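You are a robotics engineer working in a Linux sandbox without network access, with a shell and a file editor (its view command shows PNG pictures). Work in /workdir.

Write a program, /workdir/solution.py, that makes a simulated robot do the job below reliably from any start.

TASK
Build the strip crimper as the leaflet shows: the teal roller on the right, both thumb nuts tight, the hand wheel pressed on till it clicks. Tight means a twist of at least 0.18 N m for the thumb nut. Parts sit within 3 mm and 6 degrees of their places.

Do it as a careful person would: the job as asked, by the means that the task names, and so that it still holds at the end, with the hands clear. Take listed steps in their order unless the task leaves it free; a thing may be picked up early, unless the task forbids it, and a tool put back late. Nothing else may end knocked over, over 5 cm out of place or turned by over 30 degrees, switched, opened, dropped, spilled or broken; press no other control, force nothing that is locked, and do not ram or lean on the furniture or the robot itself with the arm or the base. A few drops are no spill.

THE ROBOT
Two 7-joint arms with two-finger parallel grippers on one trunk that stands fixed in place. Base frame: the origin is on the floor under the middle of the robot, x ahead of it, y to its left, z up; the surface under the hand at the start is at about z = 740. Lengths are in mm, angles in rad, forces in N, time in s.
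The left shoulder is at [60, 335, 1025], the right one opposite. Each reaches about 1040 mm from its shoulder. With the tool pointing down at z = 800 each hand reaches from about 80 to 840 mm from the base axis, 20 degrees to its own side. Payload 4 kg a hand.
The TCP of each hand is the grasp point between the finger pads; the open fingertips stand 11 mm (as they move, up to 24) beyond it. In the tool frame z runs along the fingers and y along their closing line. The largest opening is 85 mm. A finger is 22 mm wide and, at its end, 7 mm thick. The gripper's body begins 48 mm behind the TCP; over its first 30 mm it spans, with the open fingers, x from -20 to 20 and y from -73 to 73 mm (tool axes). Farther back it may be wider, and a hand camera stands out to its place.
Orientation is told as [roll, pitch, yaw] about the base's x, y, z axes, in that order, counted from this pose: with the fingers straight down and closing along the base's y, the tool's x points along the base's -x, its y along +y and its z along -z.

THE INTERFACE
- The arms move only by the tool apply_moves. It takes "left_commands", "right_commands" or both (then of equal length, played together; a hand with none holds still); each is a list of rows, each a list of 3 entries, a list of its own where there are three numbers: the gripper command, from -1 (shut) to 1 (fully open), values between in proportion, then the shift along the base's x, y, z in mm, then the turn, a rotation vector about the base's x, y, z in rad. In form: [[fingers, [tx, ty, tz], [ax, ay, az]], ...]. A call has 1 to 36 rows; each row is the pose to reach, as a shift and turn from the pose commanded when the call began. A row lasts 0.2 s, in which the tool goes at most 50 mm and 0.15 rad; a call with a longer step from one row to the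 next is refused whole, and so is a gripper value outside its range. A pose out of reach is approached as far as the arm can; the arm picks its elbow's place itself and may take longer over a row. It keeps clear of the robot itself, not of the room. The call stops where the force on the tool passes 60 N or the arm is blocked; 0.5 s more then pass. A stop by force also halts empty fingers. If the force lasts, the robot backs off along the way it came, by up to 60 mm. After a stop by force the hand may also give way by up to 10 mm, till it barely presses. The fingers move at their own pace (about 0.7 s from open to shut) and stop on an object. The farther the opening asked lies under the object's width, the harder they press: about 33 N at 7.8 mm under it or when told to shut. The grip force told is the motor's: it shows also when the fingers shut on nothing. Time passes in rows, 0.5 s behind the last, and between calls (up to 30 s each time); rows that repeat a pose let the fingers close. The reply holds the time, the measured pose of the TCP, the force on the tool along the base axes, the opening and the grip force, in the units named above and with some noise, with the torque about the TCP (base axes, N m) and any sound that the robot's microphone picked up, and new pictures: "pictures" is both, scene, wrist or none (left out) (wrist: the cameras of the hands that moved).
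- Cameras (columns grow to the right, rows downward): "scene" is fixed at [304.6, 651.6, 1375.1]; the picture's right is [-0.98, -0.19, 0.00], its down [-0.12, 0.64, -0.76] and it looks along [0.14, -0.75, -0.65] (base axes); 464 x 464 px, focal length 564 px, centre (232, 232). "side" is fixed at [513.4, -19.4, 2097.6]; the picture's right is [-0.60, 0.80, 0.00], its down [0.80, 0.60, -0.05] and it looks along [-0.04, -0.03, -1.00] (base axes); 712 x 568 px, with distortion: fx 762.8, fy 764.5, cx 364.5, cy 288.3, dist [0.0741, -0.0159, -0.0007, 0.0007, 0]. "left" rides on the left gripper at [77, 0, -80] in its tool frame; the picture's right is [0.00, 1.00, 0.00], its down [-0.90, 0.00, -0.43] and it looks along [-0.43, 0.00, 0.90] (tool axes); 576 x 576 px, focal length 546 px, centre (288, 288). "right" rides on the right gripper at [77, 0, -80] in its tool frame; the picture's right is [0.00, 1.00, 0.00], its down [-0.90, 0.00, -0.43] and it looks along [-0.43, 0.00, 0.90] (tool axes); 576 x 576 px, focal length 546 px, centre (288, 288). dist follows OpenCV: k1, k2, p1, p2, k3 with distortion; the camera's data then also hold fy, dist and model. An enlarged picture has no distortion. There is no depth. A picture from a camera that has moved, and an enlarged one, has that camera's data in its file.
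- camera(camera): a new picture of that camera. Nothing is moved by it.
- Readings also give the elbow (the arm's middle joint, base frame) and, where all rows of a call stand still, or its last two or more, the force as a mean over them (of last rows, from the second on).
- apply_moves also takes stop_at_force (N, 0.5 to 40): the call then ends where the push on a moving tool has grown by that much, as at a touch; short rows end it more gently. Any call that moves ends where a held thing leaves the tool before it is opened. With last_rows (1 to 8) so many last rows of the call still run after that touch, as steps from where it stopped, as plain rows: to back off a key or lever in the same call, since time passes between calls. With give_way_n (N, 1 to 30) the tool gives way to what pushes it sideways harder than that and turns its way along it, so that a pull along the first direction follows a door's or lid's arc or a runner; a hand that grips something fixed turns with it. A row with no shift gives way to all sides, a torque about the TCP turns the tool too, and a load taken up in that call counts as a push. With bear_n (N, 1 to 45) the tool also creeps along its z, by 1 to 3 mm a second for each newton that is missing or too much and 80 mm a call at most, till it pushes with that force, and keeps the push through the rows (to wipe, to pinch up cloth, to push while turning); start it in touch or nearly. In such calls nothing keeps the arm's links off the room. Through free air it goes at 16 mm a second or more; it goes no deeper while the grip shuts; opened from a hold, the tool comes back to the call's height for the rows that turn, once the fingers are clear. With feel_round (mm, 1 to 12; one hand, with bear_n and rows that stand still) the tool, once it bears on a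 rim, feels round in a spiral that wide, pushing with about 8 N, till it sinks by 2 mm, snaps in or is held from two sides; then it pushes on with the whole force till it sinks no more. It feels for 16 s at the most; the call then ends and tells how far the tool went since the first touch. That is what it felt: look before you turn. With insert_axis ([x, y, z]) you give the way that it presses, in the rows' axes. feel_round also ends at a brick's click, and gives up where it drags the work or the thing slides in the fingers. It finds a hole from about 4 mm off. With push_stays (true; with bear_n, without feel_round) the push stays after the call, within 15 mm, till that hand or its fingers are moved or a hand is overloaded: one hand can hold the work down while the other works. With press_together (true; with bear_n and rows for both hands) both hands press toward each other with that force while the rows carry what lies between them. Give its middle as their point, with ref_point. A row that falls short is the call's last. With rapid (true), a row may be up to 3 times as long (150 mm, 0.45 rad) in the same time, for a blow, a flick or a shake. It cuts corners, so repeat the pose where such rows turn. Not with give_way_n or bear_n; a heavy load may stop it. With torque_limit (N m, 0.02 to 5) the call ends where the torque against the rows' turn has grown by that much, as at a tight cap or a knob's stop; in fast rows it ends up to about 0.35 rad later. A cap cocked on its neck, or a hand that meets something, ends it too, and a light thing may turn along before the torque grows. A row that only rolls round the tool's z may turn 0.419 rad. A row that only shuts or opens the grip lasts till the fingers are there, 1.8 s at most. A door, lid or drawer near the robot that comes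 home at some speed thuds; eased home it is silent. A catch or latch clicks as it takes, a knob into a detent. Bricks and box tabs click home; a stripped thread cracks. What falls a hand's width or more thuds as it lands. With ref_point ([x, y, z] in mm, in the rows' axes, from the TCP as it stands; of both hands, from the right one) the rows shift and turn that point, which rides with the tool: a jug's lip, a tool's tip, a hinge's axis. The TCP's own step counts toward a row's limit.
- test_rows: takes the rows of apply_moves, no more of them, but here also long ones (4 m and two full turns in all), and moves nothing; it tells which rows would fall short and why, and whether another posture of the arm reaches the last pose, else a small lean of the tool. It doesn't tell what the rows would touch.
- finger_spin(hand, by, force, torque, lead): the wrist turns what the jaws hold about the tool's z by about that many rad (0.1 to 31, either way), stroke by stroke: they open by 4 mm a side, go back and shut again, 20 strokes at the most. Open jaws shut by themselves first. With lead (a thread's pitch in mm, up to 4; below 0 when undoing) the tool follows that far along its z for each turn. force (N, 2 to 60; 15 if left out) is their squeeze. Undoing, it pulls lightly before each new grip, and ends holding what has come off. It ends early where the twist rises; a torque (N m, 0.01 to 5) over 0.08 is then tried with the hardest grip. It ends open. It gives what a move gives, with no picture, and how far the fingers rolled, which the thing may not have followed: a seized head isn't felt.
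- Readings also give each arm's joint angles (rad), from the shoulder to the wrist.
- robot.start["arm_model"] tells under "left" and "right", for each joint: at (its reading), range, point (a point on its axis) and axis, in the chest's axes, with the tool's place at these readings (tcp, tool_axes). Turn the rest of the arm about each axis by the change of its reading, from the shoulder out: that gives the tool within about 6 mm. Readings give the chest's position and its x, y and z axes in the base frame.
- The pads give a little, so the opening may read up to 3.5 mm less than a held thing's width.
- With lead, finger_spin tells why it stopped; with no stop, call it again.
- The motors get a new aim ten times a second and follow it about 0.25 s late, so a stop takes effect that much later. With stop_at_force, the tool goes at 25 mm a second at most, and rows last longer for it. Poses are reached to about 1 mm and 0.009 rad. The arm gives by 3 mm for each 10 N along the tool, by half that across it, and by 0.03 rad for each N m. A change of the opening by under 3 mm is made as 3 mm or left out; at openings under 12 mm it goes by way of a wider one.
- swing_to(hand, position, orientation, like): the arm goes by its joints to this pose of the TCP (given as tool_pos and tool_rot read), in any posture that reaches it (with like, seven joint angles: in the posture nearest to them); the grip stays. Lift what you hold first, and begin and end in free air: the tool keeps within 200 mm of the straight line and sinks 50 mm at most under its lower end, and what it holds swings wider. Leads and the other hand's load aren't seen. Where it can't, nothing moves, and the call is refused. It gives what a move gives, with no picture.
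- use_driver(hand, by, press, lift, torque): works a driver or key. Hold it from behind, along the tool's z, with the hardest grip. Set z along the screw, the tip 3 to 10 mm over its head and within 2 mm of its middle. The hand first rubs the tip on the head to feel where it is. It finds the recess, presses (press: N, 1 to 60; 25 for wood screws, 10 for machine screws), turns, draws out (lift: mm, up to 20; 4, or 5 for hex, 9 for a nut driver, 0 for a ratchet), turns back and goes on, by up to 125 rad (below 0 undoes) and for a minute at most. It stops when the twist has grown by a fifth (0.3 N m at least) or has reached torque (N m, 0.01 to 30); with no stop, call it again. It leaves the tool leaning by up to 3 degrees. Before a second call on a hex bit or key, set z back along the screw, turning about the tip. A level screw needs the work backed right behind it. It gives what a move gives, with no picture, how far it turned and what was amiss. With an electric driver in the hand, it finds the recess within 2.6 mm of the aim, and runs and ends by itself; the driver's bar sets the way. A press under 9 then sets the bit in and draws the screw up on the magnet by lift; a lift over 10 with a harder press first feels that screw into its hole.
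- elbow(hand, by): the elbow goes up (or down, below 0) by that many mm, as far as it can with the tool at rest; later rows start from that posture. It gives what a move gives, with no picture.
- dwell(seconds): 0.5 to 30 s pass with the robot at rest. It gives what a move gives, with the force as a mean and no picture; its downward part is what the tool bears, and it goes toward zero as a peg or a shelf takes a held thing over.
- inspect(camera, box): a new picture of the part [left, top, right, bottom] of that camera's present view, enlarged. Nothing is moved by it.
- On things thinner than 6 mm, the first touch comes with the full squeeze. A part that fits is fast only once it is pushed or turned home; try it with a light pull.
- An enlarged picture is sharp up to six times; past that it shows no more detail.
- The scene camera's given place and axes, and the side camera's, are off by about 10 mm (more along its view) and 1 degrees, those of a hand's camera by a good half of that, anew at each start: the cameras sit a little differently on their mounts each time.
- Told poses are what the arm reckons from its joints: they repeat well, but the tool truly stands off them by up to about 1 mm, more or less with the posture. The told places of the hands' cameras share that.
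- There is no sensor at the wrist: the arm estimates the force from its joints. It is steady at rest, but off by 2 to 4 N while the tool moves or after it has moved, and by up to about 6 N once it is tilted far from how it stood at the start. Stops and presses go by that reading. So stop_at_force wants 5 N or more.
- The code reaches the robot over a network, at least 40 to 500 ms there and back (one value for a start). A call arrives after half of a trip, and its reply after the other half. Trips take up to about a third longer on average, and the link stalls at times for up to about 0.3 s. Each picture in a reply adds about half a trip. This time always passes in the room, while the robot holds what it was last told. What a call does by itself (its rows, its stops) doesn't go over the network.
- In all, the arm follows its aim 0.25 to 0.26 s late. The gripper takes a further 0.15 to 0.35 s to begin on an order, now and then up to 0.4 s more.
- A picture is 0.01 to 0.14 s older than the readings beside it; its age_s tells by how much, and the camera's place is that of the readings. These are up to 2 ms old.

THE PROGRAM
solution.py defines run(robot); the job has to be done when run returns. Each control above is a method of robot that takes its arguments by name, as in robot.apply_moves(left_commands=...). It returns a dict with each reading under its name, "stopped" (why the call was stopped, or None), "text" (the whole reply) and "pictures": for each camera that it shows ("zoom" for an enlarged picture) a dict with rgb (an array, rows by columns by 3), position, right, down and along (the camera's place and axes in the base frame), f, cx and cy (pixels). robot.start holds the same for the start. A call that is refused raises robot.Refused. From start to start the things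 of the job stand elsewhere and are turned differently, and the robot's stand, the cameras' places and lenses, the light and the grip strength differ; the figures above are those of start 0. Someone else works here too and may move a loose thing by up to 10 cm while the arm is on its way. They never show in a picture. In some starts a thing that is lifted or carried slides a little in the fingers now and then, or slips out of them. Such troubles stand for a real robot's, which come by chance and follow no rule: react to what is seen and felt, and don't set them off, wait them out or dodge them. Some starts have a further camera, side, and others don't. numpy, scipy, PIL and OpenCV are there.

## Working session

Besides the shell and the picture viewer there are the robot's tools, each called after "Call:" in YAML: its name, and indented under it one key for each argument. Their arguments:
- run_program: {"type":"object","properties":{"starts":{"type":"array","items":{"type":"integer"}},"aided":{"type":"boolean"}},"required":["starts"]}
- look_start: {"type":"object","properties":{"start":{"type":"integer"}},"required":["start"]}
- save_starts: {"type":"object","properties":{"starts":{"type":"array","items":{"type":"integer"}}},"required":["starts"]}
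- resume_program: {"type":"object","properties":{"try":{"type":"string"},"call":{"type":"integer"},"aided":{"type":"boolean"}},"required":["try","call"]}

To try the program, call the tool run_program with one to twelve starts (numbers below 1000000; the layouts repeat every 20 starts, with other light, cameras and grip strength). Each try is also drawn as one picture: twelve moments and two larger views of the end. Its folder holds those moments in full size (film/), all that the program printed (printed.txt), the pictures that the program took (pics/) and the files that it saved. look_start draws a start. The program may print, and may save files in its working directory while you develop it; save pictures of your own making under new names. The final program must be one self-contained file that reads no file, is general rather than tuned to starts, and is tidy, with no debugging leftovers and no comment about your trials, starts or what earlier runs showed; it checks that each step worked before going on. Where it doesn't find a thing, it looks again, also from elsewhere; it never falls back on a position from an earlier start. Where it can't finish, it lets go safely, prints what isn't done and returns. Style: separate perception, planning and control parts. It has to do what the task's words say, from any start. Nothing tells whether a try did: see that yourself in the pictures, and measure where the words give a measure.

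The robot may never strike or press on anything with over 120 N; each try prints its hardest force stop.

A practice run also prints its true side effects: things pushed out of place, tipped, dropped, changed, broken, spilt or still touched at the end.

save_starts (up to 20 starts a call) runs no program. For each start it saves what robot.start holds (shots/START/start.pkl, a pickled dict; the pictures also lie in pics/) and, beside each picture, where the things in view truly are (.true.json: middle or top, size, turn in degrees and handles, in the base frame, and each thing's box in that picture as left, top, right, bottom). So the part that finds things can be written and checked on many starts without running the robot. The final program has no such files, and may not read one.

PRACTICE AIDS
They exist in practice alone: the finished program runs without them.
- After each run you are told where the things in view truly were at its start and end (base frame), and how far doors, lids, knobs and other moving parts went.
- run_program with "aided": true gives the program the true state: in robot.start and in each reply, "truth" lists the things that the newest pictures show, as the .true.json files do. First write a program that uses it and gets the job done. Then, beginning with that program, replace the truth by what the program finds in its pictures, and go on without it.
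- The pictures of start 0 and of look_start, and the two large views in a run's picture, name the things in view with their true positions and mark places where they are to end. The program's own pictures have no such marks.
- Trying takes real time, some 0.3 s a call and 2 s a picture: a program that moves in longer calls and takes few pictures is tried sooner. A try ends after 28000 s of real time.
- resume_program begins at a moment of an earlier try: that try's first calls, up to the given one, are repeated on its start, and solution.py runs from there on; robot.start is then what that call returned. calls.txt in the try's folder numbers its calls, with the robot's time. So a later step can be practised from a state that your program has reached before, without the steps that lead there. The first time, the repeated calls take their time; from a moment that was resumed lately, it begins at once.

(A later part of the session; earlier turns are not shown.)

```bash
cd /workdir; cat src/e_finding.py
```

```text
# =============================================================================
# Perception: finding and measuring the parts
# =============================================================================

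def patches(picture, kind, known):
    """Unexplained patches of a kind's colour: where each would stand, and how well its size and surroundings suit."""
    explained = picture.silhouette(known)
    mask = (picture.masks[kind.colour] & ~explained).astype(np.uint8)
    brush = cv2.getStructuringElement(cv2.MORPH_ELLIPSE, (3, 3))
    mask = cv2.morphologyEx(cv2.morphologyEx(mask, cv2.MORPH_OPEN, brush), cv2.MORPH_CLOSE, brush, iterations=2)
    ground = picture.masks['table'] | picture.masks['wood'] | explained
    for contour in cv2.findContours(mask, cv2.RETR_EXTERNAL, cv2.CHAIN_APPROX_SIMPLE)[0]:
        hull = cv2.convexHull(contour)
        moments = cv2.moments(hull)
        if moments['m00'] < 20:
            continue
        middle = np.array([moments['m10'], moments['m01']]) / moments['m00']
        spot = picture.on_level(middle, TABLE + 5 + min(kind.height, 36) / 2)
        scale = picture.scale(spot)
        area = (moments['m00'] + cv2.arcLength(hull, True) / 2) / scale ** 2
        misfit = max(0, np.log(kind.areas[0] / area), np.log(area / kind.areas[1]))
        ring = middle + circle(0.6 * np.ptp(hull[:, 0], axis=0).max() + 6 * scale)
        column, row = ring[picture.contains(ring)].round().astype(int).T
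        free = picture.masks['free'][row, column]
        surround = ground[row, column][free].sum() / (free.sum() + 1)
        if misfit < 1.0 and surround > 0.35:
            yield spot, np.exp(-(misfit / 0.45) ** 2) * surround


def sightings(pictures, kind, known):
    """Places where a part of that kind may be, the likeliest first."""
    seen = [patch for picture in pictures for patch in patches(picture, kind, known)]
    places = []
    while seen:
        spots, weights = (np.array(column) for column in zip(*seen))
        near = np.linalg.norm(spots[:, None] - spots, axis=2) < max(14, 0.4 * kind.areas[0] ** 0.5)
        group = near[(near @ weights).argmax()]
        spot = np.average(spots[group], 0, weights[group])
        chances = sum(picture.shows(spot) for picture in pictures)
        places.append((weights[group].sum() / (max(chances, group.sum()) + 0.5), spot))
        seen = [patch for patch, taken in zip(seen, group) if not taken]
    return [spot for merit, spot in sorted(places, key=lambda place: -place[0]) if merit > 0.04]


def view_size(kind):
    """The width, in mm, of an enlarged picture that suits a kind."""
    return max(90, 2.7 * np.linalg.norm(kind.shape.points, axis=1).max())


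def postures(kind, tilts):
    """Orientations in which to try a kind, for the given tilts (in degrees) from upright."""
    size = np.linalg.norm(kind.shape.points, axis=1).max()
    step = np.clip(5.0 / size, 0.07, 0.4)
    for tilt in np.radians(tilts):
        if tilt > np.pi / 2 and kind.reversible:
            continue
        count = max(1, round(2 * np.pi * abs(np.sin(tilt)) / step))
        if kind.period < np.pi:
            spins = [0] if not kind.period else np.arange(3 if count == 1 else 2) * kind.period / (3 if count == 1 else 2)
        elif count == 1:
            spins = np.arange(0, kind.period, step)
        else:
            spins, count = np.arange(0, kind.period, np.pi / 2), round(2 * np.pi / step)
        for azimuth in np.arange(count) * 2 * np.pi / count:
            for spin in spins:
                yield turn(azimuth * Z) @ turn(tilt * Y) @ turn(spin * Z)


def crossing(eyes, rays):
    """The point nearest to all the rays, and by how much they miss it."""
    across = [np.eye(3) - np.outer(ray, ray) for ray in unit(rays)]
    point = np.linalg.solve(sum(across) + 1e-9 * np.eye(3), sum(a @ eye for a, eye in zip(across, eyes)))
    return point, max(np.linalg.norm(a @ (point - eye)) for a, eye in zip(across, eyes))


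def colour_share(pictures, kind, pose, screens):
    """The share of the part's faces that show its colour; faces behind other things count half."""
    points, normals = kind.shape.surface
    points, normals = carry(pose, points + 0.1 * normals), normals @ pose[:3, :3].T
    matching = total = 0.0
    for picture in pictures:
        pixels, facing = picture.project(points), (normals * unit(picture.eye - points)).sum(1)
        seen = np.flatnonzero(picture.contains(pixels) & (facing > 0.15))
        seen = seen[~hidden(points[seen], picture.eye, carry(pose, kind.shape.triangles))]
        total += facing[seen].sum() / 2
        for triangles in (*picture.screens, *screens):
            seen = seen[~hidden(points[seen], picture.eye, triangles)]
        column, row = pixels[seen].round().astype(int).T
        matching += facing[seen] @ picture.masks[kind.colour][row, column]
        total += facing[seen].sum() / 2
    return matching / (total + 1)


def evidence(pictures, kind, pose, screens):
    """The share of the edges that are confirmed, and a merit that also rises with their length."""
    matches = [EdgeMatch(picture, kind.shape, pose, 0.7, screens) for picture in pictures]
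    support = np.concatenate([match.support(0.35) for match in matches])
    extents = np.concatenate([match.extents() for match in matches])
    return extents @ support / (extents.sum() + 4), extents @ (support - 0.35)


def loose_doubt(kind, place, tilt):
    return [place, place, place, tilt, tilt, tilt if kind.period else 1e-4]


def plausible(pictures, kind, pose, screens, relief):
    """Whether a part could be there: in sight, in its colour, and not sunk into anything."""
    points = carry(pose, kind.shape.surface[0])
    return (points[:, 2].min() > TABLE - 3 and np.median(relief.gaps(points, 0)) > -1
            and colour_share(pictures, kind, pose, screens) > 0.12)


def best_fits(pictures, kind, spot, orientations, screens, relief):
    """Fits the kind round a spot, beginning from the orientations that match the pictures best."""
    first, span, tries = pictures[0], view_size(kind) / 5, []
    for axes in orientations:
        tries.append((*search_shift(first, kind.shape, frame(spot, axes), span, 1.0, screens), axes))
    ranked = []
    for score, ray, axes in sorted(tries, key=lambda entry: -entry[0])[:24]:
        place = first.eye + ray * (spot[2] - first.eye[2]) / ray[2]
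        others = [search_shift(picture, kind.shape, frame(place, axes), span, 1.0, screens) for picture in pictures[1:]]
        place, miss = crossing([picture.eye for picture in pictures], [ray, *(other[1] for other in others)])
        ranked.append((score + sum(other[0] for other in others) - 0.05 * miss, frame(place, axes)))
    fits = []
    for _, pose in sorted(ranked, key=lambda entry: -entry[0])[:6]:
        pose = fit_pose(pictures, kind.shape, pose, loose_doubt(kind, 4, 0.2), [2.5, 1.8, 1.2, 0.7, 0.4], screens)
        if plausible(pictures, kind, pose, screens, relief):
            fits.append((*evidence(pictures, kind, pose, screens), pose))
    return fits


def measure_part(pictures, kind, spot, screens, relief):
    """The pose of a part near that spot, from two close pictures, and the share of its edges confirmed."""
    fits = [(0.0, -np.inf, frame(spot))]
    for tilts in ((0, 180), (90,), (18, 42), (65, 138, 162)):
        fits += best_fits(pictures, kind, spot, postures(kind, tilts), screens, relief)
        share, _, pose = max(fits, key=lambda fit: fit[1])
        if share > 0.6:
            break
    return share, pose


def settled(kind, pose):
    """The pose stood exactly on end or on its side if it is nearly so; a round part gets a level y axis."""
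    tilt, hinge = angle_between(Z, pose[:3, 2]), unit(turn_onto(Z, pose[:3, 2]))
    if abs(wrap(tilt, np.pi / 2)) < 0.12:
        pose = turned(pose, -wrap(tilt, np.pi / 2) * hinge)
    if abs(wrap(tilt, np.pi)) < 0.12:
        return pose
    spin = heading(hinge @ pose[:3, :3]) - np.pi / 2
    if kind.period:
        spin = wrap(spin, np.pi / 2) if kind.period >= np.pi and abs(wrap(spin, np.pi / 2)) < 0.12 else 0
    return turned(pose, spin * pose[:3, 2])


def confirm_part(pictures, kind, pose, screens):
    """Fits a part where it was last seen; gives the share of its edges that the last picture confirms, and its pose."""
    last, fits = pictures[-1], []
    _, ray = search_shift(last, kind.shape, pose, 9, 0.7, screens)
    for place in (pose[:3, 3], last.eye + ray * (pose[2, 3] - last.eye[2]) / ray[2]):
        fit = fit_pose(pictures, kind.shape, frame(place, pose[:3, :3]), [2.5, 2.5, 0.2, 0.005, 0.005, 0.1],
                       [3, 2, 1.2, 0.7, 0.4], screens, np.eye(3))
        fits.append((evidence([last], kind, fit, screens)[0], fit))
    return max(fits, key=lambda fit: fit[0])


def measure_held(picture, kind, expected, greatest_swing):
    """The pose in the tool frame of a part between the fingers, where it may have slid or swung."""
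    tool, axes = picture.tool, picture.tool[:3, :3]
    start = tool @ expected
    pose = fit_pose([picture], kind.shape, start, [0.5, 0.2, 0.5, 0.005, 0.01, 0.01], [2, 1.2, 0.7, 0.4, 0.3], axes=axes)
    share, merit = evidence([picture], kind, pose, ())
    tries = []
    for swing in np.arange(-greatest_swing, greatest_swing + 0.01, 0.08):
        for farther in (-7, 0, 7):
            guess = shifted(turned(start, swing * axes[:, 1]), farther * unit(start[:3, 3] - picture.eye))
            score, ray = search_shift(picture, kind.shape, guess, 14, 0.5)
            guess[:3, 3] = picture.eye + unit(ray) * np.linalg.norm(guess[:3, 3] - picture.eye)
            tries.append((score, guess))
    for _, guess in sorted(tries, key=lambda entry: -entry[0])[:4]:
        guess = fit_pose([picture], kind.shape, guess, [4, 1, 4, 0.02, 0.1, 0.05], [2, 1.2, 0.7, 0.4, 0.3], axes=axes)
        other_share, other_merit = evidence([picture], kind, guess, ())
        if other_merit > merit + 0.25 * abs(merit) + 8:
            share, merit, pose = other_share, other_merit, guess
    return share, inverse(tool) @ pose


def measure_base(pictures, pose, screens, reaches=(4, 2.5, 1.5, 0.8, 0.5)):
    """Fits the base where it was last seen; gives the share of its edges confirmed, and its pose."""
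    pose = fit_pose(pictures, SHAPES['base'], pose, [3, 3, 1.5, 0.004, 0.004, 0.03], reaches, screens)
    return edge_score(pictures, SHAPES['base'], pose, 0.5, screens), pose


def measure_built(pictures, kind, home, screens, rises):
    """Fits a part at its place in the crimper, free to stand too high or turned; gives share and pose."""
    spins = np.arange(4) * kind.period / 4 if kind.period < np.pi else [0]
    fits = []
    for spin in np.unique(spins):
        for rise in rises:
            start = shifted(turned(home, spin * Z), rise * Z)
            pose = fit_pose(pictures, kind.shape, start, [0.3, 0.3, 4, 0.02, 0.02, 0.1], [2, 1.2, 0.7, 0.4], screens)
            fits.append((*evidence(pictures, kind, pose, screens), pose))
    share, _, pose = max(fits, key=lambda fit: fit[1])
    return share, pose
```

```bash
cd /workdir; cat src/f_arm.py src/g_planning.py
```

```text
# =============================================================================
# Planning: what an arm can reach, and the ways between poses
# =============================================================================

def tool_axes(yaw, tilt=(0, 0, 0)):
    return turn(tilt) @ turn(yaw * Z) @ DOWN


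def yaw_and_tilt(axes):
    tilt = turn_onto(-Z, axes[:, 2])
    return heading((turn(-tilt) @ axes @ DOWN)[:, 0]), tilt


class Arm:
    """An arm's geometry, taken with the elbow straight above the line from shoulder to wrist."""

    def __init__(self, model, chest):
        self.model, self.chest, points = model, chest, np.array(model['point'])
        self.shoulder = points[1] + chest
        self.outward = np.sign(self.shoulder[1])
        self.upper = np.linalg.norm(points[3] - points[1])
        self.fore = np.linalg.norm(points[5] - points[3])
        self.hand = np.linalg.norm(model['tcp'] - points[5])
        self.failed_poses = []
        self.roll_sense = np.sign(np.dot(model['axis'][6], model['tool_axes'][2]))

    def tool_pose(self, joints):
        model = self.model
        pose = frame(model['tcp'], np.transpose(model['tool_axes']))
        for index in reversed(range(7)):
            pose = turned(pose, (joints[index] - model['at'][index]) * unit(model['axis'][index]), model['point'][index])
        return shifted(pose, self.chest)

    def wrist(self, poses):
        return poses[..., :3, 3] - self.hand * poses[..., :3, 2]

    def posture(self, poses):
        """For each pose: shoulder-wrist span, elbow's place, and the three wrist angles."""
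        line = self.wrist(poses) - self.shoulder
        span = np.linalg.norm(line, axis=1)
        along = line / span[:, None]
        side = unit(np.cross(Z, along))
        share = np.clip((self.upper ** 2 + span ** 2 - self.fore ** 2) / (2 * self.upper * span), -1, 1)[:, None]
        elbow = self.upper * (share * along + np.sqrt(1 - share ** 2) * np.cross(along, side))
        fore = unit(line - elbow)
        local = np.stack([np.cross(side, fore), side, fore], 1) @ poses[:, :3, :3] * (-1, -1, 1)
        twist = np.arctan2(local[:, 1, 2], local[:, 0, 2])
        roll = np.arctan2(local[:, 2, 1], -local[:, 2, 0])
        return span, self.shoulder + elbow, twist, np.arccos(np.clip(local[:, 2, 2], -1, 1)), roll

    def strain(self, poses):
        """How near each pose is to the arm's limits: 0 is easy, infinity is out of reach."""
        span, elbow, twist, bend, roll = self.posture(poses)
        wrist = self.wrist(poses)
        across = np.maximum(-self.outward * poses[:, 1, 3], -self.outward * wrist[:, 1])
        lean = (unit(elbow - self.shoulder) * unit((wrist - self.shoulder) * (1, 1, 0))).sum(1)
        total = np.zeros(len(poses))
        for value, easy, limit in ((span, 660, 715), (-span, -310, -262), (-lean, -0.3, 0.1), (across, 120, 255),
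                                   (abs(twist), 1.3, 2.3), (bend, 1.7, 1.98), (-bend, -0.7, -0.3), (abs(roll), 2.2, 2.8)):
            excess = np.maximum((value - easy) / (limit - easy), 0)
            total += np.where(excess > 1, np.inf, excess ** 2)
        return total

    def swivel(self, pose, elbow):
        """How far the elbow has swung outward from straight up."""
        along = unit(self.wrist(pose) - self.shoulder)
        side = unit(np.cross(Z, along))
        return self.outward * np.arctan2((elbow - self.shoulder) @ side, (elbow - self.shoulder) @ np.cross(along, side))

    def sweep(self, start, goal, roll, pace):
        """Poses round the shoulder from start to goal, turning the way that the last joint allows."""
        (yaw, tilt), (goal_yaw, goal_tilt) = yaw_and_tilt(start[:3, :3]), yaw_and_tilt(goal[:3, :3])
        here, there = (np.array([np.hypot(*p[:2]), heading(p), p[2]])
                       for p in (start[:3, 3] - self.shoulder, goal[:3, 3] - self.shoulder))
        length = np.linalg.norm((there - here) * (1, max(here[0], there[0]), 1))
        ways = []
        for swing in wrap(goal_yaw - yaw) + 2 * np.pi * np.array([0, -1, 1]):
            count = int(max(length / pace, (abs(swing) + np.linalg.norm(goal_tilt - tilt)) / 0.13)) + 1
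            shares = np.arange(1, count + 1) / count
            reach, bearing, height = (here + shares[:, None] * (there - here)).T
            poses = np.tile(np.eye(4), (count, 1, 1))
            poses[:, :3, 3] = self.shoulder + np.c_[reach * np.cos(bearing), reach * np.sin(bearing), height]
            poses[:, :3, :3] = (turn(tilt + shares[:, None] * (goal_tilt - tilt))
                                @ turn(np.outer(yaw + shares * swing, Z)) @ DOWN)
            ways.append((abs(np.unwrap(np.r_[roll, self.posture(poses)[4]])[-1]), poses))
        return min(ways, key=lambda way: way[0])[1]


def unwinding(joints):
    """Joint angles that lead from any posture to a plain one, by way of an upright upper arm and a straight wrist."""
    joints = np.clip(joints, -2.9, 2.9)
    upright = [joints[0], 0, joints[0], 1.8, joints[4], 0, joints[6]]
    return [*np.linspace(joints, upright, 5)[1:], *np.linspace(upright, (0, 0.35, 0, 1.45, 0, 1.35, 0), 5)[1:]]


def straight(start, goal, pace, turn_pace=0.1):
    shift, swing = goal[:3, 3] - start[:3, 3], turn_vector(goal[:3, :3] @ start[:3, :3].T)
    count = int(max(np.linalg.norm(shift) / pace, np.linalg.norm(swing) / turn_pace)) + 1
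    return [shifted(turned(start, swing * n / count), shift * n / count) for n in range(1, count + 1)]
# =============================================================================
# Planning: the world as last seen, grips, viewpoints and routes
# =============================================================================

CARRY_HEIGHT = TABLE + BASE_HEIGHT + NECK_TOP + 14
FREE_HEIGHT = CARRY_HEIGHT + 22
SWING_HEIGHT = TABLE + LEAFLET_RISE
STEEPEST_TILT = 1.02


@dataclass(eq=False)
class Thing:
    name: str
    pose: np.ndarray

    @property
    def kind(self):
        return KINDS[self.name]

    @property
    def place(self):
        return self.pose[:3, 3]

    @property
    def triangles(self):
        return carry(self.pose, SHAPES[self.name].triangles)


class World:
    """What stands where. The poses of built-in parts are kept in the frame of the base."""

    def __init__(self):
        self.fixtures, self.loose, self.built = {}, [], {}
        self.bare_table = None
        self.reliefs = {}

    @property
    def base(self):
        return self.fixtures['base']

    def parts(self):
        return [*self.loose, *(Thing(part.name, self.base @ part.pose) for part in self.built.values())]

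    def things(self, without=None):
        fixtures = [Thing(name, pose) for name, pose in self.fixtures.items()]
        return [thing for thing in fixtures + self.parts() if thing is not without]

    def near(self, name, spot, distance):
        """Whether a part of that name is known within that distance of the spot."""
        return any(part.name == name and np.linalg.norm((part.place - spot)[:2]) < distance for part in self.parts())

    def relief(self, without=None):
        key = np.round([thing.pose[:3] * (100, 100, 100, 2) for thing in self.things(without)]).tobytes()
        if key not in self.reliefs:
            self.reliefs = {**dict(list(self.reliefs.items())[-2:]), key: Relief(self, without)}
        return self.reliefs[key]

    def home(self, seat, spin=0.0):
        """A part's pose at its seat: upright, and straight under the point where it enters."""
        mouth = carry(self.base, (seat.x, seat.y, seat.mouth))
        return frame(mouth + (seat.pose()[2, 3] - seat.mouth) * Z, turn((heading(self.base[:, 0]) + spin) * Z))

    def screens(self, spot, reach, without=None):
        """The triangles of the things that may hide something within that reach of the spot."""
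        found = [thing.triangles for thing in self.things(without)]
        return [triangles for triangles in found
                if (np.maximum(triangles.min((0, 1)) - spot, spot - triangles.max((0, 1)))[:2] < reach).all()]


class Relief:
    """The height of everything on the table, also widened by several margins."""

    PLAN, WALL = Plan(1), 2000

    def __init__(self, world, without=None):
        heights = np.full(self.PLAN.shape, TABLE, np.float32)
        triangles = [thing.triangles for thing in world.things(without) if thing.name != 'leaflet']
        triangles = np.vstack([np.zeros((0, 3, 3)), *triangles])
        tops, corners = triangles[..., 2].max(1), np.rint(16 * (triangles[..., :2] - self.PLAN.CORNER)).astype(np.int32)
        for index in tops.argsort():
            cv2.fillConvexPoly(heights, corners[index, :, ::-1].copy(), max(float(tops[index]), TABLE), shift=4)
        if 'leaflet' in world.fixtures:
            x, y = self.PLAN.lines()
            across, behind = (row[0] * x + row[1] * y + row[3] for row in np.float32(inverse(world.fixtures['leaflet'])[:2]))
            sheet = TABLE + behind * LEAFLET_RISE / LEAFLET_RUN
            heights = np.where(abs(across) < LEAFLET_WIDTH / 2 + 5, np.maximum(heights, sheet), heights)
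            heights[(behind > LEAFLET_RUN + 10) | (y < world.bare_table[:, 1].min())] = self.WALL
        self.layers = {0: heights}

    def gaps(self, points, margin):
        """How high the points stand above whatever lies within that margin of them."""
        if margin not in self.layers:
            brush = cv2.getStructuringElement(cv2.MORPH_ELLIPSE if margin < 9 else cv2.MORPH_RECT, (2 * margin + 1,) * 2)
            self.layers[margin] = cv2.dilate(self.layers[0], brush)
        return points[..., 2] - self.layers[margin][self.PLAN.cells(points)]

    def crowding(self, tool, opening, width):
        """The cost of how near the hand comes to things there; infinite if it would touch."""
        fingers, body = (carry(tool, points) for points in gripper_points(opening, width))
        if self.gaps(fingers, 1).min() < 0.25 or self.gaps(body, 4).min() < 3:
            return np.inf
        return (2.0 * (self.gaps(fingers, 4).min() < 0.25) + 0.7 * (self.gaps(fingers, 8).min() < 0.25)
                + 2.0 * (self.gaps(body, 10).min() < 8))

    def resting(self, part):
        """The part's pose at the height where it rests on what is under it, if that is near its measured one."""
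        gap = self.gaps(carry(part.pose, part.kind.shape.points), 0).min()
        return shifted(part.pose, -gap * Z) if abs(gap) < 2.5 else part.pose


@dataclass
class Grip:
    pose: np.ndarray  # of the tool, in the part's frame
    width: float
    opening: float
    cost: float


def grip_styles(kind):
    """Ways to hold a kind: lean, the point held on its axis, how far the fingertips pass it, a cost."""
    cover = kind.band[1] - kind.tip
    styles = [(0, kind.tip + back, 0, 12 * back / cover) for back in (0, 1, 1.8, 2.7, 4.5) if back < cover - 3]
    span, middle = kind.band[1] - kind.band[0], np.mean(kind.band)
    for lean in np.outer((0.15, 0.3, 0.45, 0.6, 0.79, 0.96, 1.2, 1.57, 1.95, 2.18, 2.36, 2.55, 2.9), (-1, 1)).ravel():
        for hold in middle + span * np.array([0, -0.25, 0.25]):
            for dip in (-1, 0.5, 2, 4, 8):
                line = np.linspace(*kind.band, 40) - hold
                depth, aside = line * np.cos(lean) + dip, abs(line * np.sin(lean))
                length = span * np.mean((depth > 0.5) & (aside < 10.5) & (aside - depth < 7.6))
                if length > min(0.7 * span, 7):
                    styles.append((lean, hold, dip, 3 + abs(lean) + 3 * max(0, 1 - length / min(span, 18))))
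    return styles


@cache
def grip_table(kind):
    """Arrays of all grips on a kind: poses, widths, leans and costs."""
    rows = []
    for lean, hold, dip, style_cost in grip_styles(kind):
        axes = turn(lean * Y) @ DOWN
        for yaw, width, cost in kind.grips:
            pose = frame(hold * Z + (dip - fingertip(width)) * axes[:, 2], axes)
            rows.append((turned(pose, yaw * Z, np.zeros(3)), width, abs(lean), style_cost + cost))
    return [np.array(column) for column in zip(*rows)]


def effort(arm, tools):
    """The cost of the arm's posture at each tool pose."""
    tilt = np.arccos(np.clip(-tools[:, 2, 2], -1, 1))
    costs = np.full(len(tools), np.inf)
    upright = tilt < STEEPEST_TILT
    if upright.any():
        poses = tools[upright]
        strain = np.maximum(arm.strain(poses), arm.strain(frame(80 * Z) @ poses))
        costs[upright] = 3 * strain + 0.25 * abs(arm.posture(poses)[4]) + 2 * tilt[upright] ** 2
    for pose in arm.failed_poses:
        near = np.linalg.norm(tools[:, :3, 3] - pose[:3, 3], axis=1) < 25
        costs += 6 * (near & ((tools[:, :3, :3] * pose[:3, :3]).sum((1, 2)) > 1 + 2 * np.cos(0.5)))
    return costs


def best_target(arm, relief, hold, width, targets):
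    """Of the (cost, pose) pairs that `targets` gives, the cheapest at which a tool at `hold` on the part can let go."""
    targets = targets(hold, width)
    tools = np.array([pose for _, pose in targets]).reshape(-1, 4, 4) @ hold
    costs = effort(arm, tools) + [cost for cost, _ in targets]
    best = np.inf, None
    for index in costs.argsort()[:80]:
        if costs[index] >= best[0]:
            break
        cost = costs[index] + relief.crowding(tools[index], width + 7, width)
        if cost < best[0]:
            best = cost, targets[index][1]
    return best


def best_grip(arm, relief, part, targets, greatest_lean=np.pi):
    """The cheapest grip that can both take the part and set it at one of the targets, or None."""
    kind, pose = part.kind, relief.resting(part)
    poses, widths, leans, costs = grip_table(kind)
    if kind.reversible:
        poses = np.vstack([poses, frame(axes=turn(np.pi * X)) @ poses])
        widths, leans, costs = np.tile([widths, leans, costs], 2)
    tools = pose @ poses
    slant = abs(tools[:, 2, 1])
    costs = np.where((leans <= greatest_lean) & (slant < 0.45), costs + effort(arm, tools) + 10 * slant, np.inf)
    best, placing = None, {}
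    for index in costs.argsort()[:1500]:
        bound = best.cost if best else np.inf
        if costs[index] >= bound:
            break
        tool, width = tools[index], widths[index]
        style = (*poses[index, 2].round(2), width, index if kind.period > np.pi else 0)
        if costs[index] + placing.get(style, 0) >= bound:
            continue
        room, opening = min((extra + max(relief.crowding(shifted(tool, -back * tool[:3, 2]), width + spare, width)
                                         for back in (0, 20)), width + spare) for spare, extra in ((13, 0), (7, 1)))
        if costs[index] + room < bound:
            if style not in placing:
                placing[style] = best_target(arm, relief, upended(kind, poses[index]), width, targets)[0]
            if costs[index] + room + placing[style] < bound:
                best = Grip(poses[index], width, opening, costs[index] + room + placing[style])
    return best


def upended(kind, tool):
    """A tool pose in the part's frame, told from the nearer end if the part is alike at both ends."""
    return frame(axes=turn(np.pi * X)) @ tool if kind.reversible and tool[2, 2] > 0 else tool


def seat_targets(world, seat, leeway=0.0):
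    """For any hold, the poses in which a part may be let go at its seat."""
    kind, phase = seat.kind, 0.0
    if kind.name == 'teal roller':
        phase = TOOTH_PITCH / 2 - heading(world.built['yellow roller'].pose[:, 0])
    period = kind.period or np.pi / 12
    targets = [(5 * extra, world.base @ seat.pose(spin, seat.catch + seat.slack + extra))
               for spin in phase + period * np.arange(round(2 * np.pi / period)) for extra in {0, leeway}]
    return lambda hold, width: targets


def free_spots(world, relief, arm, kind, near):
    """Level spots with room for a part, well within the arm's reach, each with a cost."""
    room = 20 + 10 * int(np.linalg.norm(kind.shape.points, axis=1).max() / 10)
    table = np.c_[world.bare_table, np.full(len(world.bare_table), TABLE)]
    table = table[(table[:, 0] > table[:, 0].min() + 60 + room) & (abs(table[:, 1]) < 450)]
    steps = np.arange(room - 100, 101 - room, 10)
    cork = np.stack(np.meshgrid(steps, steps, [8]), -1).reshape(-1, 3)
    spots = np.vstack([table, *(carry(world.fixtures[name], cork) for name in ('roller board', 'frame board'))])
    spots = spots[relief.gaps(spots, room) > -1]
    reach = np.linalg.norm((spots - arm.shoulder)[:, :2], axis=1)
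    costs = (np.linalg.norm((spots - near)[:, :2], axis=1) / 150 + ((reach - 440) / 90) ** 2
             + 1.5 * (relief.gaps(spots, 60) < -12) + 1.5 * (relief.gaps(spots, 110) < -70))
    chosen = []
    for index in costs.argsort():
        if len(chosen) < 6 and all(np.linalg.norm(spots[index] - other) > 60 for _, other in chosen):
            chosen.append((costs[index], spots[index]))
    return chosen


def table_targets(world, relief, arm, kind, near):
    """For any hold, poses to set a part down in: best upright, else on its side, upside down or as it is held."""
    spots = free_spots(world, relief, arm, kind, near)

    def targets(hold, width):
        closing, fingers = unit(hold[:3, 1] * (1, 1, 0)), carry(hold, gripper_points(width + 7, width)[0])
        yaws = np.arange(16) * np.pi / 8
        ways = [(0, np.eye(3), yaws), (30, turn(np.pi * X), yaws[::2]), (45, DOWN @ hold[:3, :3].T, yaws[::2])]
        if kind.height > 10:
            ways += [(15, np.array([Z, side, np.cross(Z, side)]), np.pi / 2 + np.array([0, np.pi]))
                     for side in (closing, -closing)]
        found = []
        for way_cost, axes, yaws in ways:
            height = -(kind.shape.points @ axes[2]).min()
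            drop = max(0, 0.4 - (fingers @ axes[2]).min() - height)
            found += [(way_cost + cost + 2.5 * drop, frame(spot + (height + drop) * Z, rotation @ axes)) for cost, spot in spots
                      for rotation in turn(np.outer(yaws + heading(spot - arm.shoulder), Z))]
        return found
    return targets


def best_station(arm, relief, spot, now, opening):
    """The cost and the pose for the tool pointing straight down with its TCP at that spot."""
    tools = np.array([frame(spot, tool_axes(yaw)) for yaw in np.arange(24) * np.pi / 12])
    costs = effort(arm, tools) + 0.3 * np.arccos(np.clip(tools[:, :3, 0] @ now[:3, 0], -1, 1))
    costs += [relief.crowding(tool, opening, opening) for tool in tools]
    return costs.min(), tools[costs.argmin()]


def station(arm, place, yaw, pitch):
    """A tool pose that is given for the left arm, mirrored if this is the right one."""
    return frame(np.array(place) * (1, arm.outward, 1), tool_axes(arm.outward * yaw, pitch * Y))


def thirds_of_a_turn(arm, spot):
    """Three poses of the tool pointing down at that spot, evenly spread round its axis."""
    tools = np.array([frame(spot, tool_axes(yaw)) for yaw in np.arange(24) * np.pi / 12])
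    tools = tools[effort(arm, tools).reshape(3, 8).sum(0).argmin()::8]
    return tools[arm.posture(tools)[4].argsort()]


@cache
def view_table():
    """Tool poses that show the origin from close by, with the ray to it and a cost."""
    rows = []
    for tilt in (0 * X, 0.3 * X, -0.3 * X, 0.3 * Y, -0.3 * Y):
        for yaw in np.arange(16) * np.pi / 8:
            axes = tool_axes(yaw, tilt)
            for ahead, aside in ((0.25, -0.2), (0.25, 0.2), (0.7, -0.25), (0.7, 0.25)):
                ray = axes @ unit([-ahead, aside, 1])
                rows.append((frame(-255 * ray - axes @ CAMERA_MOUNT[:3, 3], axes), ray, 3 * np.linalg.norm(tilt)))
    return [np.array(column) for column in zip(*rows)]


def viewpoint(arm, relief, spot, now, slant, earlier):
    """A tool pose for a look at the spot, about `slant` off the vertical and unlike the earlier rays."""
    poses, rays, costs = view_table()
    poses = frame(spot) @ poses
    swing = np.arccos(np.clip(poses[:, :3, 0] @ now[:3, 0], -1, 1))
    costs = costs + effort(arm, poses) + 0.6 * swing + 5 * abs(np.arccos(-rays[:, 2]) - slant)
    costs += 3 * (relief.gaps(spot + 10 * Z - np.arange(25, 200, 5)[:, None, None] * rays, 4).min(0) < 0)
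    for ray in earlier:
        costs += 6 * (rays @ ray > np.cos(0.45))
    for index in costs.argsort():
        points = carry(poses[index], np.vstack(gripper_points(85, 85)))
        if np.isfinite(costs[index]) and points[:, 2].min() > FREE_HEIGHT and relief.gaps(points, 15).min() > 10:
            return poses[index], rays[index]
    return None, None


def lifted(tool, points, height):
    """The tool pose raised so far that these points of it are above that height."""
    return shifted(tool, max(0, height - carry(tool, points)[:, 2].min()) * Z)


def route(arm, relief, start, roll, goal, points, height, pace):
    """Poses from start to goal, both at a safe height; drawn back toward the shoulder where need be."""
    ways = []
    for back in (0, 60, 130):
        ends = [shifted(pose, back * unit((arm.shoulder - pose[:3, 3]) * (1, 1, 0))
                        * (np.hypot(*(pose[:3, 3] - arm.shoulder)[:2]) > 300 + back)) for pose in (start, goal)]
        way = list(arm.sweep(*ends, roll, pace))
        if back:
            way = [*straight(start, ends[0], pace), *way, *straight(ends[1], goal, pace)]
        way = [lifted(pose, points, height) for pose in way]
        ways.append((min(5, min(relief.gaps(carry(pose, points), 4).min() for pose in way)), way))
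        if ways[-1][0] == 5:
            break
    return max(ways, key=lambda entry: entry[0])[1]
```

```bash
cd /workdir; cat src/h_hand.py src/i_rig.py
```

```text
# =============================================================================
# Control: one hand
# =============================================================================

class Setback(Exception):
    """A step did not work out and has to be tried again."""


class Lost(Setback):
    """Something is not where it was thought to be, so the table has to be looked over."""


@contextmanager
def shunning(arm, tool):
    """After a setback, later plans prefer tool poses other than this one."""
    try:
        yield
    except Setback:
        arm.failed_poses.append(tool)
        raise


class Hand:
    """One arm with its gripper and camera. Its poses are in the frame of its own pictures."""

    def __init__(self, robot, side):
        self.robot, self.side = robot, side
        self.arm = Arm(robot.start['arm_model'][side], np.array(robot.start['chest position']))
        self.offsets = [np.zeros(6)]
        self.fingers, self.held, self.width = 1.0, None, None
        self.clicked = self.fell_short = False
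        self.read(robot.start)
        self.aim = self.pose
        self.camera = Camera(inverse(self.reading) @ told_pose(robot.start['pictures'][side]))

    def read(self, reply):
        self.reply = reply
        axes = Rotation.from_euler('xyz', reply[f'{self.side}_tool_rot']).as_matrix() @ DOWN
        self.reading = frame(reply[f'{self.side}_tool_pos'], axes)
        offset = np.mean(self.offsets[-8:], 0)
        self.pose = shifted(turned(self.reading, offset[3:]), offset[:3])
        self.opening = reply[f'{self.side}_opening']
        self.elbow = np.array(reply[f'{self.side}_elbow'])
        self.joints = reply[f'{self.side}_joint angles']
        self.stopped = reply['stopped']
        self.clicked |= any(line.startswith('heard') and ('snap' in line or 'click' in line)
                            for line in reply['text'].splitlines())

    def call(self, control, **arguments):
        try:
            return getattr(self.robot, control)(**arguments)
        except self.robot.Refused as refusal:
            raise Setback(f'the robot refused a call: {refusal}') from refusal

    @property
    def points(self):
        """Points, in the tool frame, on the hand and on what it holds."""
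        opening = 5 * np.ceil(self.opening / 5)
        load = [carry(self.held.pose, self.held.kind.shape.points[::5])] if self.held else []
        return np.vstack([*gripper_points(opening, opening - 5), *load])

    @property
    def roll(self):
        return self.arm.roll_sense * self.joints[6]

    @property
    def tangled(self):
        """Whether the shoulder or the wrist has flipped over, so that joints run into their limits."""
        return self.fell_short or abs(self.joints[0]) > 2.0 or self.joints[1] < -0.15 or self.joints[5] < 0

    @property
    def safe_height(self):
        return CARRY_HEIGHT if self.held else FREE_HEIGHT

    def load_screens(self):
        return [carry(self.pose, self.held.triangles)] if self.held else []

    def play(self, poses, rest=0, **options):
        """Runs through at most 36 poses in one call; true if nothing stopped it."""
        start, poses = self.aim, [*poses, *[poses[-1]] * rest]
        rows = [[self.fingers, (pose[:3, 3] - start[:3, 3]).tolist(),
                 turn_vector(pose[:3, :3] @ start[:3, :3].T).tolist()] for pose in poses]
        self.read(self.call('apply_moves', **{f'{self.side}_commands': rows}, **options))
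        self.aim = poses[-1]
        if 'on the row' in self.reply['text']:
            way = unit(poses[-1][:3, 3] - start[:3, 3])
            self.aim = shifted(poses[-1], way * (way @ (self.pose - poses[-1])[:3, 3]))
        elif self.stopped or 'measured one' in self.reply['text']:
            self.aim = self.pose
        return not self.stopped

    def follow(self, poses, rest=2):
        """Follows a way through free air, piece by piece, keeping the elbow up."""
        poses, goal = list(poses), poses[-1]
        while poses:
            count = 1
            while count < min(len(poses), 30) and self.drift_to(poses[count]) < 1:
                count += 1
            piece, poses = poses[:count], poses[count:]
            self.play_freely(piece, 0 if poses else rest)
            if not -0.6 < self.arm.swivel(self.pose, self.elbow) < 0.35:
                self.raise_elbow()
        if self.off_aim(1.8, 0.025):
            self.aim = self.pose
            self.play_freely(straight(self.aim, goal, 10), 2)

    def play_freely(self, poses, rest):
        if not self.play(poses, rest):
            raise Setback(f'the {self.side} arm was stopped: {self.stopped}')
        if self.off_aim(18, 0.3):
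            self.aim, self.fell_short = self.pose, True
            raise Setback(f'the {self.side} arm fell short')

    def off_aim(self, distance, angle):
        return (np.linalg.norm(deviation(self.aim, self.pose), axis=1) > (distance, angle)).any()

    def drift_to(self, pose):
        """A measure of how far the elbow may swing on the way to that pose; 1 is enough for one call."""
        swing = turn_vector(pose[:3, :3] @ self.aim[:3, :3].T)
        return abs(swing[2]) / 1.1 + np.hypot(*swing[:2]) / 0.4 + np.linalg.norm((pose - self.aim)[:2, 3]) / 600

    def raise_elbow(self):
        aim = self.aim
        self.read(self.call('elbow', hand=self.side, by=200))
        if self.stopped or 'measured one' in self.reply['text']:
            self.aim = self.pose
            self.play(straight(self.aim, aim, 10), 1)

    def untangle(self):
        """Rises high and swings the arm, joint by joint, back into a plain posture."""
        self.play(straight(self.aim, lifted(self.aim, self.points, SWING_HEIGHT), 20), 1)
        for joints in unwinding(self.joints):
            goal = self.arm.tool_pose(joints)
            with suppress(Setback):
                self.read(self.call('swing_to', hand=self.side, position=goal[:3, 3].tolist(), like=joints.tolist(),
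                                    orientation=Rotation.from_matrix(goal[:3, :3] @ DOWN).as_euler('xyz').tolist()))
        self.aim, self.fell_short = self.pose, False

    def allowing_for_lag(self, goal):
        """The aim that brings the tool to the goal if it stays as far off its aim as it is now."""
        shift, swing = deviation(self.aim, self.pose)
        return shifted(turned(goal, swing), np.clip(shift, -2, 2))

    def feel(self, goal, pace=1.0, force=6):
        """Goes straight toward the goal; true if it got there without a touch."""
        poses = straight(self.aim, goal, pace)
        for piece in np.array_split(poses, len(poses) // 34 + 1):
            if not self.play(piece, 1, stop_at_force=force):
                return False
        return True

    def feel_round(self):
        """Bears down lightly and feels round in a small spiral until the held part sinks."""
        self.play([self.aim], 2, bear_n=10, feel_round=2.5, insert_axis=[0, 0, -1])
        self.aim = self.pose

    def spin(self, by, torque):
        """Turns a nut by strokes, following its thread; gives the turns made and whether the torque was reached."""
        self.read(self.call('finger_spin', hand=self.side, by=by, force=15, torque=torque, lead=float(np.sign(by))))
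        self.aim, self.fingers = self.pose, float(np.interp(self.opening, OPENINGS, FINGER_COMMANDS))
        return self.reply['fingers rolled'] / (2 * np.pi), 'torque asked for' in (self.stopped or '')

    def set_opening(self, width):
        self.fingers = float(np.interp(width, OPENINGS, FINGER_COMMANDS))
        self.play([self.aim], 2)

    def take(self, part, width):
        """Shuts the fingers on a part, given in the tool frame; true if they stop at its width."""
        self.set_opening(0)
        self.held, self.width = part, width
        return self.holds()

    def holds(self):
        if self.held and not -4.5 < self.opening - self.width < 2.5:
            self.held = None
        return self.held is not None

    def let_go(self):
        self.set_opening(self.width + 7)
        self.held = None

    def look(self, point=None, size=None):
        """A picture of the whole view, or of `size` mm round a point."""
        if point is None:
            reply = self.call('camera', camera=self.side)
            data = reply['pictures'][self.side]
        else:
            lens = self.robot.start['pictures'][self.side]
            width = len(lens['rgb'])
            local = carry(inverse(self.pose @ self.camera.mount), point)
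            half = np.clip(lens['f'] * size / local[2], width / 6, width) / 2
            middle = np.clip((lens['cx'], lens['cy']) + lens['f'] * local[:2] / local[2], half, width - half)
            reply = self.call('inspect', camera=self.side, box=np.r_[middle - half, middle + half].round().tolist())
            data = reply['pictures']['zoom']
        picture = Picture(data, self.camera)
        self.offsets.append(np.r_[(picture.tool - self.reading)[:3, 3],
                                  turn_vector(picture.tool[:3, :3] @ self.reading[:3, :3].T)])
        self.pose = picture.tool
        picture.screens.append(carry(self.pose, finger_screen(self.opening)))
        return picture
# =============================================================================
# Control: getting about with two arms, and looking round
# =============================================================================

PARKED = (470, 410, 1040), 0.6, 0
SURVEY_VIEWS = (((380, 50, 1090), 0, 0.3), ((520, 50, 1090), 0, 0), ((520, 220, 1090), 0.2, 0),
                ((380, 220, 1090), 0.2, 0.3), ((380, 370, 1090), 0.5, 0.3), ((520, 370, 1090), 0.5, 0))
SURVEY_OFFSETS = np.array([[0, 0, 0], [-25, -45, -40], [-25, 45, -40], [0, 130, 0], [-60, -80, -70]])
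SEARCH_ORDER = ('teal roller', 'plate', 'guide', 'wheel', 'yellow roller', 'nut', 'washer', 'spacer', 'pin')
SURE = 0.38


class Rig:
    """Both arms. One works while the other is parked."""

    def __init__(self, robot, world):
        self.world = world
        self.hands = [Hand(robot, side) for side in ('left', 'right')]
        self.working = min(self.hands, key=lambda hand: abs(hand.pose[1, 3]))

    @property
    def holder(self):
        return next((hand for hand in self.hands if hand.held), None)

    @property
    def clicked(self):
        return any(hand.clicked for hand in self.hands)

    def forget_clicks(self):
        for hand in self.hands:
            hand.clicked = False

    def rise(self, hand):
        goal = lifted(hand.aim, hand.points, hand.safe_height)
        if goal[2, 3] > hand.aim[2, 3] + 1:
            hand.follow(straight(hand.aim, goal, 8 if hand.held else 15), 1)

    def travel(self, hand, goal):
        """Goes at a safe height to the goal, or to the place above it, with the other hand out of the way."""
        if hand is not self.working:
            self.park(self.working)
            self.working = hand
        self.rise(hand)
        if hand.tangled:
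            hand.untangle()
        points, height = hand.points, hand.safe_height
        hand.follow(route(hand.arm, self.world.relief(), hand.aim, hand.roll, lifted(goal, points, height),
                          points, height, 25 if hand.held else 38))

    def park(self, hand):
        self.working = hand
        self.travel(hand, station(hand.arm, *PARKED))


class Scout:
    """Uses the hand cameras to keep the world up to date."""

    def __init__(self, rig, world):
        self.rig, self.world = rig, world
        self.surveys = 0
        self.unaligned = list(rig.hands)
        self.false_sightings = []

    def calibrate(self):
        """Measures how each hand's camera sits on its mount, looking at the fingers against three backgrounds."""
        for hand in sorted(self.rig.hands, key=lambda hand: hand is self.rig.working):
            self.rig.park(hand)
            told_mounts, fits = [], []
            for tool, opening in zip(thirds_of_a_turn(hand.arm, hand.aim[:3, 3]), (60, 45, 68)):
                self.rig.travel(hand, tool)
                hand.set_opening(opening)
                picture = hand.look(carry(hand.pose, (0, 0, 4)), opening + 50)
                told_mounts.append(inverse(hand.reading) @ picture.tool @ hand.camera.told_mount)
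                fits.append(measure_mount(picture, hand.opening))
            mount, score = max(fits, key=lambda fit: fit[1])
            if score < 0.5:
                raise Setback(f'the {hand.side} camera does not show the fingers clearly')
            hand.camera.told_mount, hand.camera.mount = mean_pose(told_mounts), mount
            hand.offsets.clear()
            hand.look()
            self.rig.park(hand)

    def survey(self):
        """Looks over the whole table, each time from other places, and measures the parts not yet known."""
        offset = SURVEY_OFFSETS[self.surveys % len(SURVEY_OFFSETS)]
        self.surveys += 1
        pictures = []
        for hand in sorted(self.rig.hands, key=lambda hand: hand is not self.rig.working):
            self.open_wide(hand)
            own = []
            for place, yaw, pitch in SURVEY_VIEWS:
                self.rig.travel(hand, station(hand.arm, place + offset, yaw, pitch))
                own.append(hand.look())
                own[-1].screens += hand.load_screens()
            if hand.camera.tint is None:
                hand.camera.tint = table_tint(own)
            pictures += own
        self.map_table(pictures)
        for hand in sorted(self.unaligned, key=lambda hand: hand is not self.rig.working):
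            self.align_camera(hand)
            self.map_table(pictures)
        self.take_stock(pictures)

    def align_camera(self, hand):
        """Refines the camera's mount by looking down at a nearby fixture from three sides."""
        world = self.world
        for name in sorted(('roller board', 'frame board', 'base'),
                           key=lambda name: np.linalg.norm(world.fixtures[name][:3, 3] - hand.arm.shoulder))[:2]:
            pose, pictures = world.fixtures[name], []
            for tool in thirds_of_a_turn(hand.arm, np.r_[pose[:2, 3], TABLE + 280]):
                self.rig.travel(hand, tool)
                pictures.append(hand.look())
            if refine_mount(pictures, SHAPES[name], pose, world.screens(pose[:3, 3], 120)):
                break
        self.unaligned.remove(hand)

    def open_wide(self, hand):
        if not hand.held and hand.opening < 80:
            self.rig.rise(hand)
            hand.set_opening(85)

    def map_table(self, pictures):
        world, known = self.world, [part.triangles for part in self.world.parts()]
        found = {name: settle_flat(pictures, SHAPES[name], [pose], known) for name, pose in world.fixtures.items()}
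        if found.get('leaflet', [0])[0] < 0.5:
            found['leaflet'] = find_leaflet(pictures)
        for picture in pictures:
            picture.screens.append(Thing('leaflet', found['leaflet'][1]).triangles)
            picture.masks = colour_masks(picture)
        if len(found) == 1 or min(score for score, _ in found.values()) < 0.5:
            for name, fit in find_slabs(pictures, [part.triangles for part in world.built.values()]).items():
                found[name] = max(found.get(name, fit), fit, key=lambda fit: fit[0])
        for name, (score, pose) in found.items():
            if score < (0.5 if name == 'base' else 0.35):
                raise Setback(f'the {name} was not found')
        for name, (_, pose) in found.items():
            if name not in world.fixtures or np.linalg.norm((pose - world.fixtures[name])[:2, 3]) > 8:
                world.loose = []
            world.fixtures[name] = pose
        world.bare_table = find_bare_table(pictures)

    def take_stock(self, pictures):
        world = self.world
        for name in SEARCH_ORDER:
            missing = self.missing(name)
            if missing <= 0:
                continue
            spots = sightings(pictures, KINDS[name], [part.triangles for part in world.parts()])
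            if name == 'pin':
                spots = [*carry(world.fixtures['roller board'], HOLDER_PLACES), *spots]
            spots = [spot for spot in spots if world.relief().gaps(spot, 0) > -120]
            spots.sort(key=lambda spot: sum(other == name and np.linalg.norm(spot - where) < 12
                                            for other, where in self.false_sightings))
            for spot in spots[:missing + 4]:
                if self.missing(name) and not world.near(name, spot, 9) and not self.examine(KINDS[name], spot):
                    self.false_sightings.append((name, spot))

    def missing(self, name):
        """How many parts of that name are not accounted for."""
        known = [*self.world.parts(), *(hand.held for hand in self.rig.hands if hand.held)]
        return sum(seat.kind.name == name for seat in STEPS) - sum(part.name == name for part in known)

    def close_views(self, spot, size):
        """Enlarged pictures of a spot from two sides."""
        hands = [hand for hand in self.rig.hands if not hand.held]
        hand = min(hands, key=lambda hand: np.linalg.norm(spot - hand.arm.shoulder) - 60 * (hand is self.rig.working))
        self.open_wide(hand)
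        pictures, rays = [], []
        for slant in (0.33, 0.65):
            pose, ray = viewpoint(hand.arm, self.world.relief(), spot, hand.aim, slant, rays)
            if pose is None:
                return []
            self.rig.travel(hand, pose)
            pictures.append(hand.look(spot, size))
            rays.append(ray)
        return pictures

    def examine(self, kind, spot):
        """Measures a part near that spot and notes it as loose; None if there is none."""
        world, pictures = self.world, self.close_views(spot, view_size(kind))
        if not pictures:
            return None
        share, pose = measure_part(pictures, kind, spot, world.screens(spot, 15), world.relief())
        if share < SURE or world.near(kind.name, pose[:3, 3], 4):
            return None
        world.loose.append(Thing(kind.name, settled(kind, pose)))
        return world.loose[-1]

    def locate_base(self, pictures, **options):
        world = self.world
        share, pose = measure_base(pictures, world.base, [part.triangles for part in world.parts()], **options)
        if share < 0.5:
            raise Lost('the base is no longer where it was')
        world.fixtures['base'] = pose
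```

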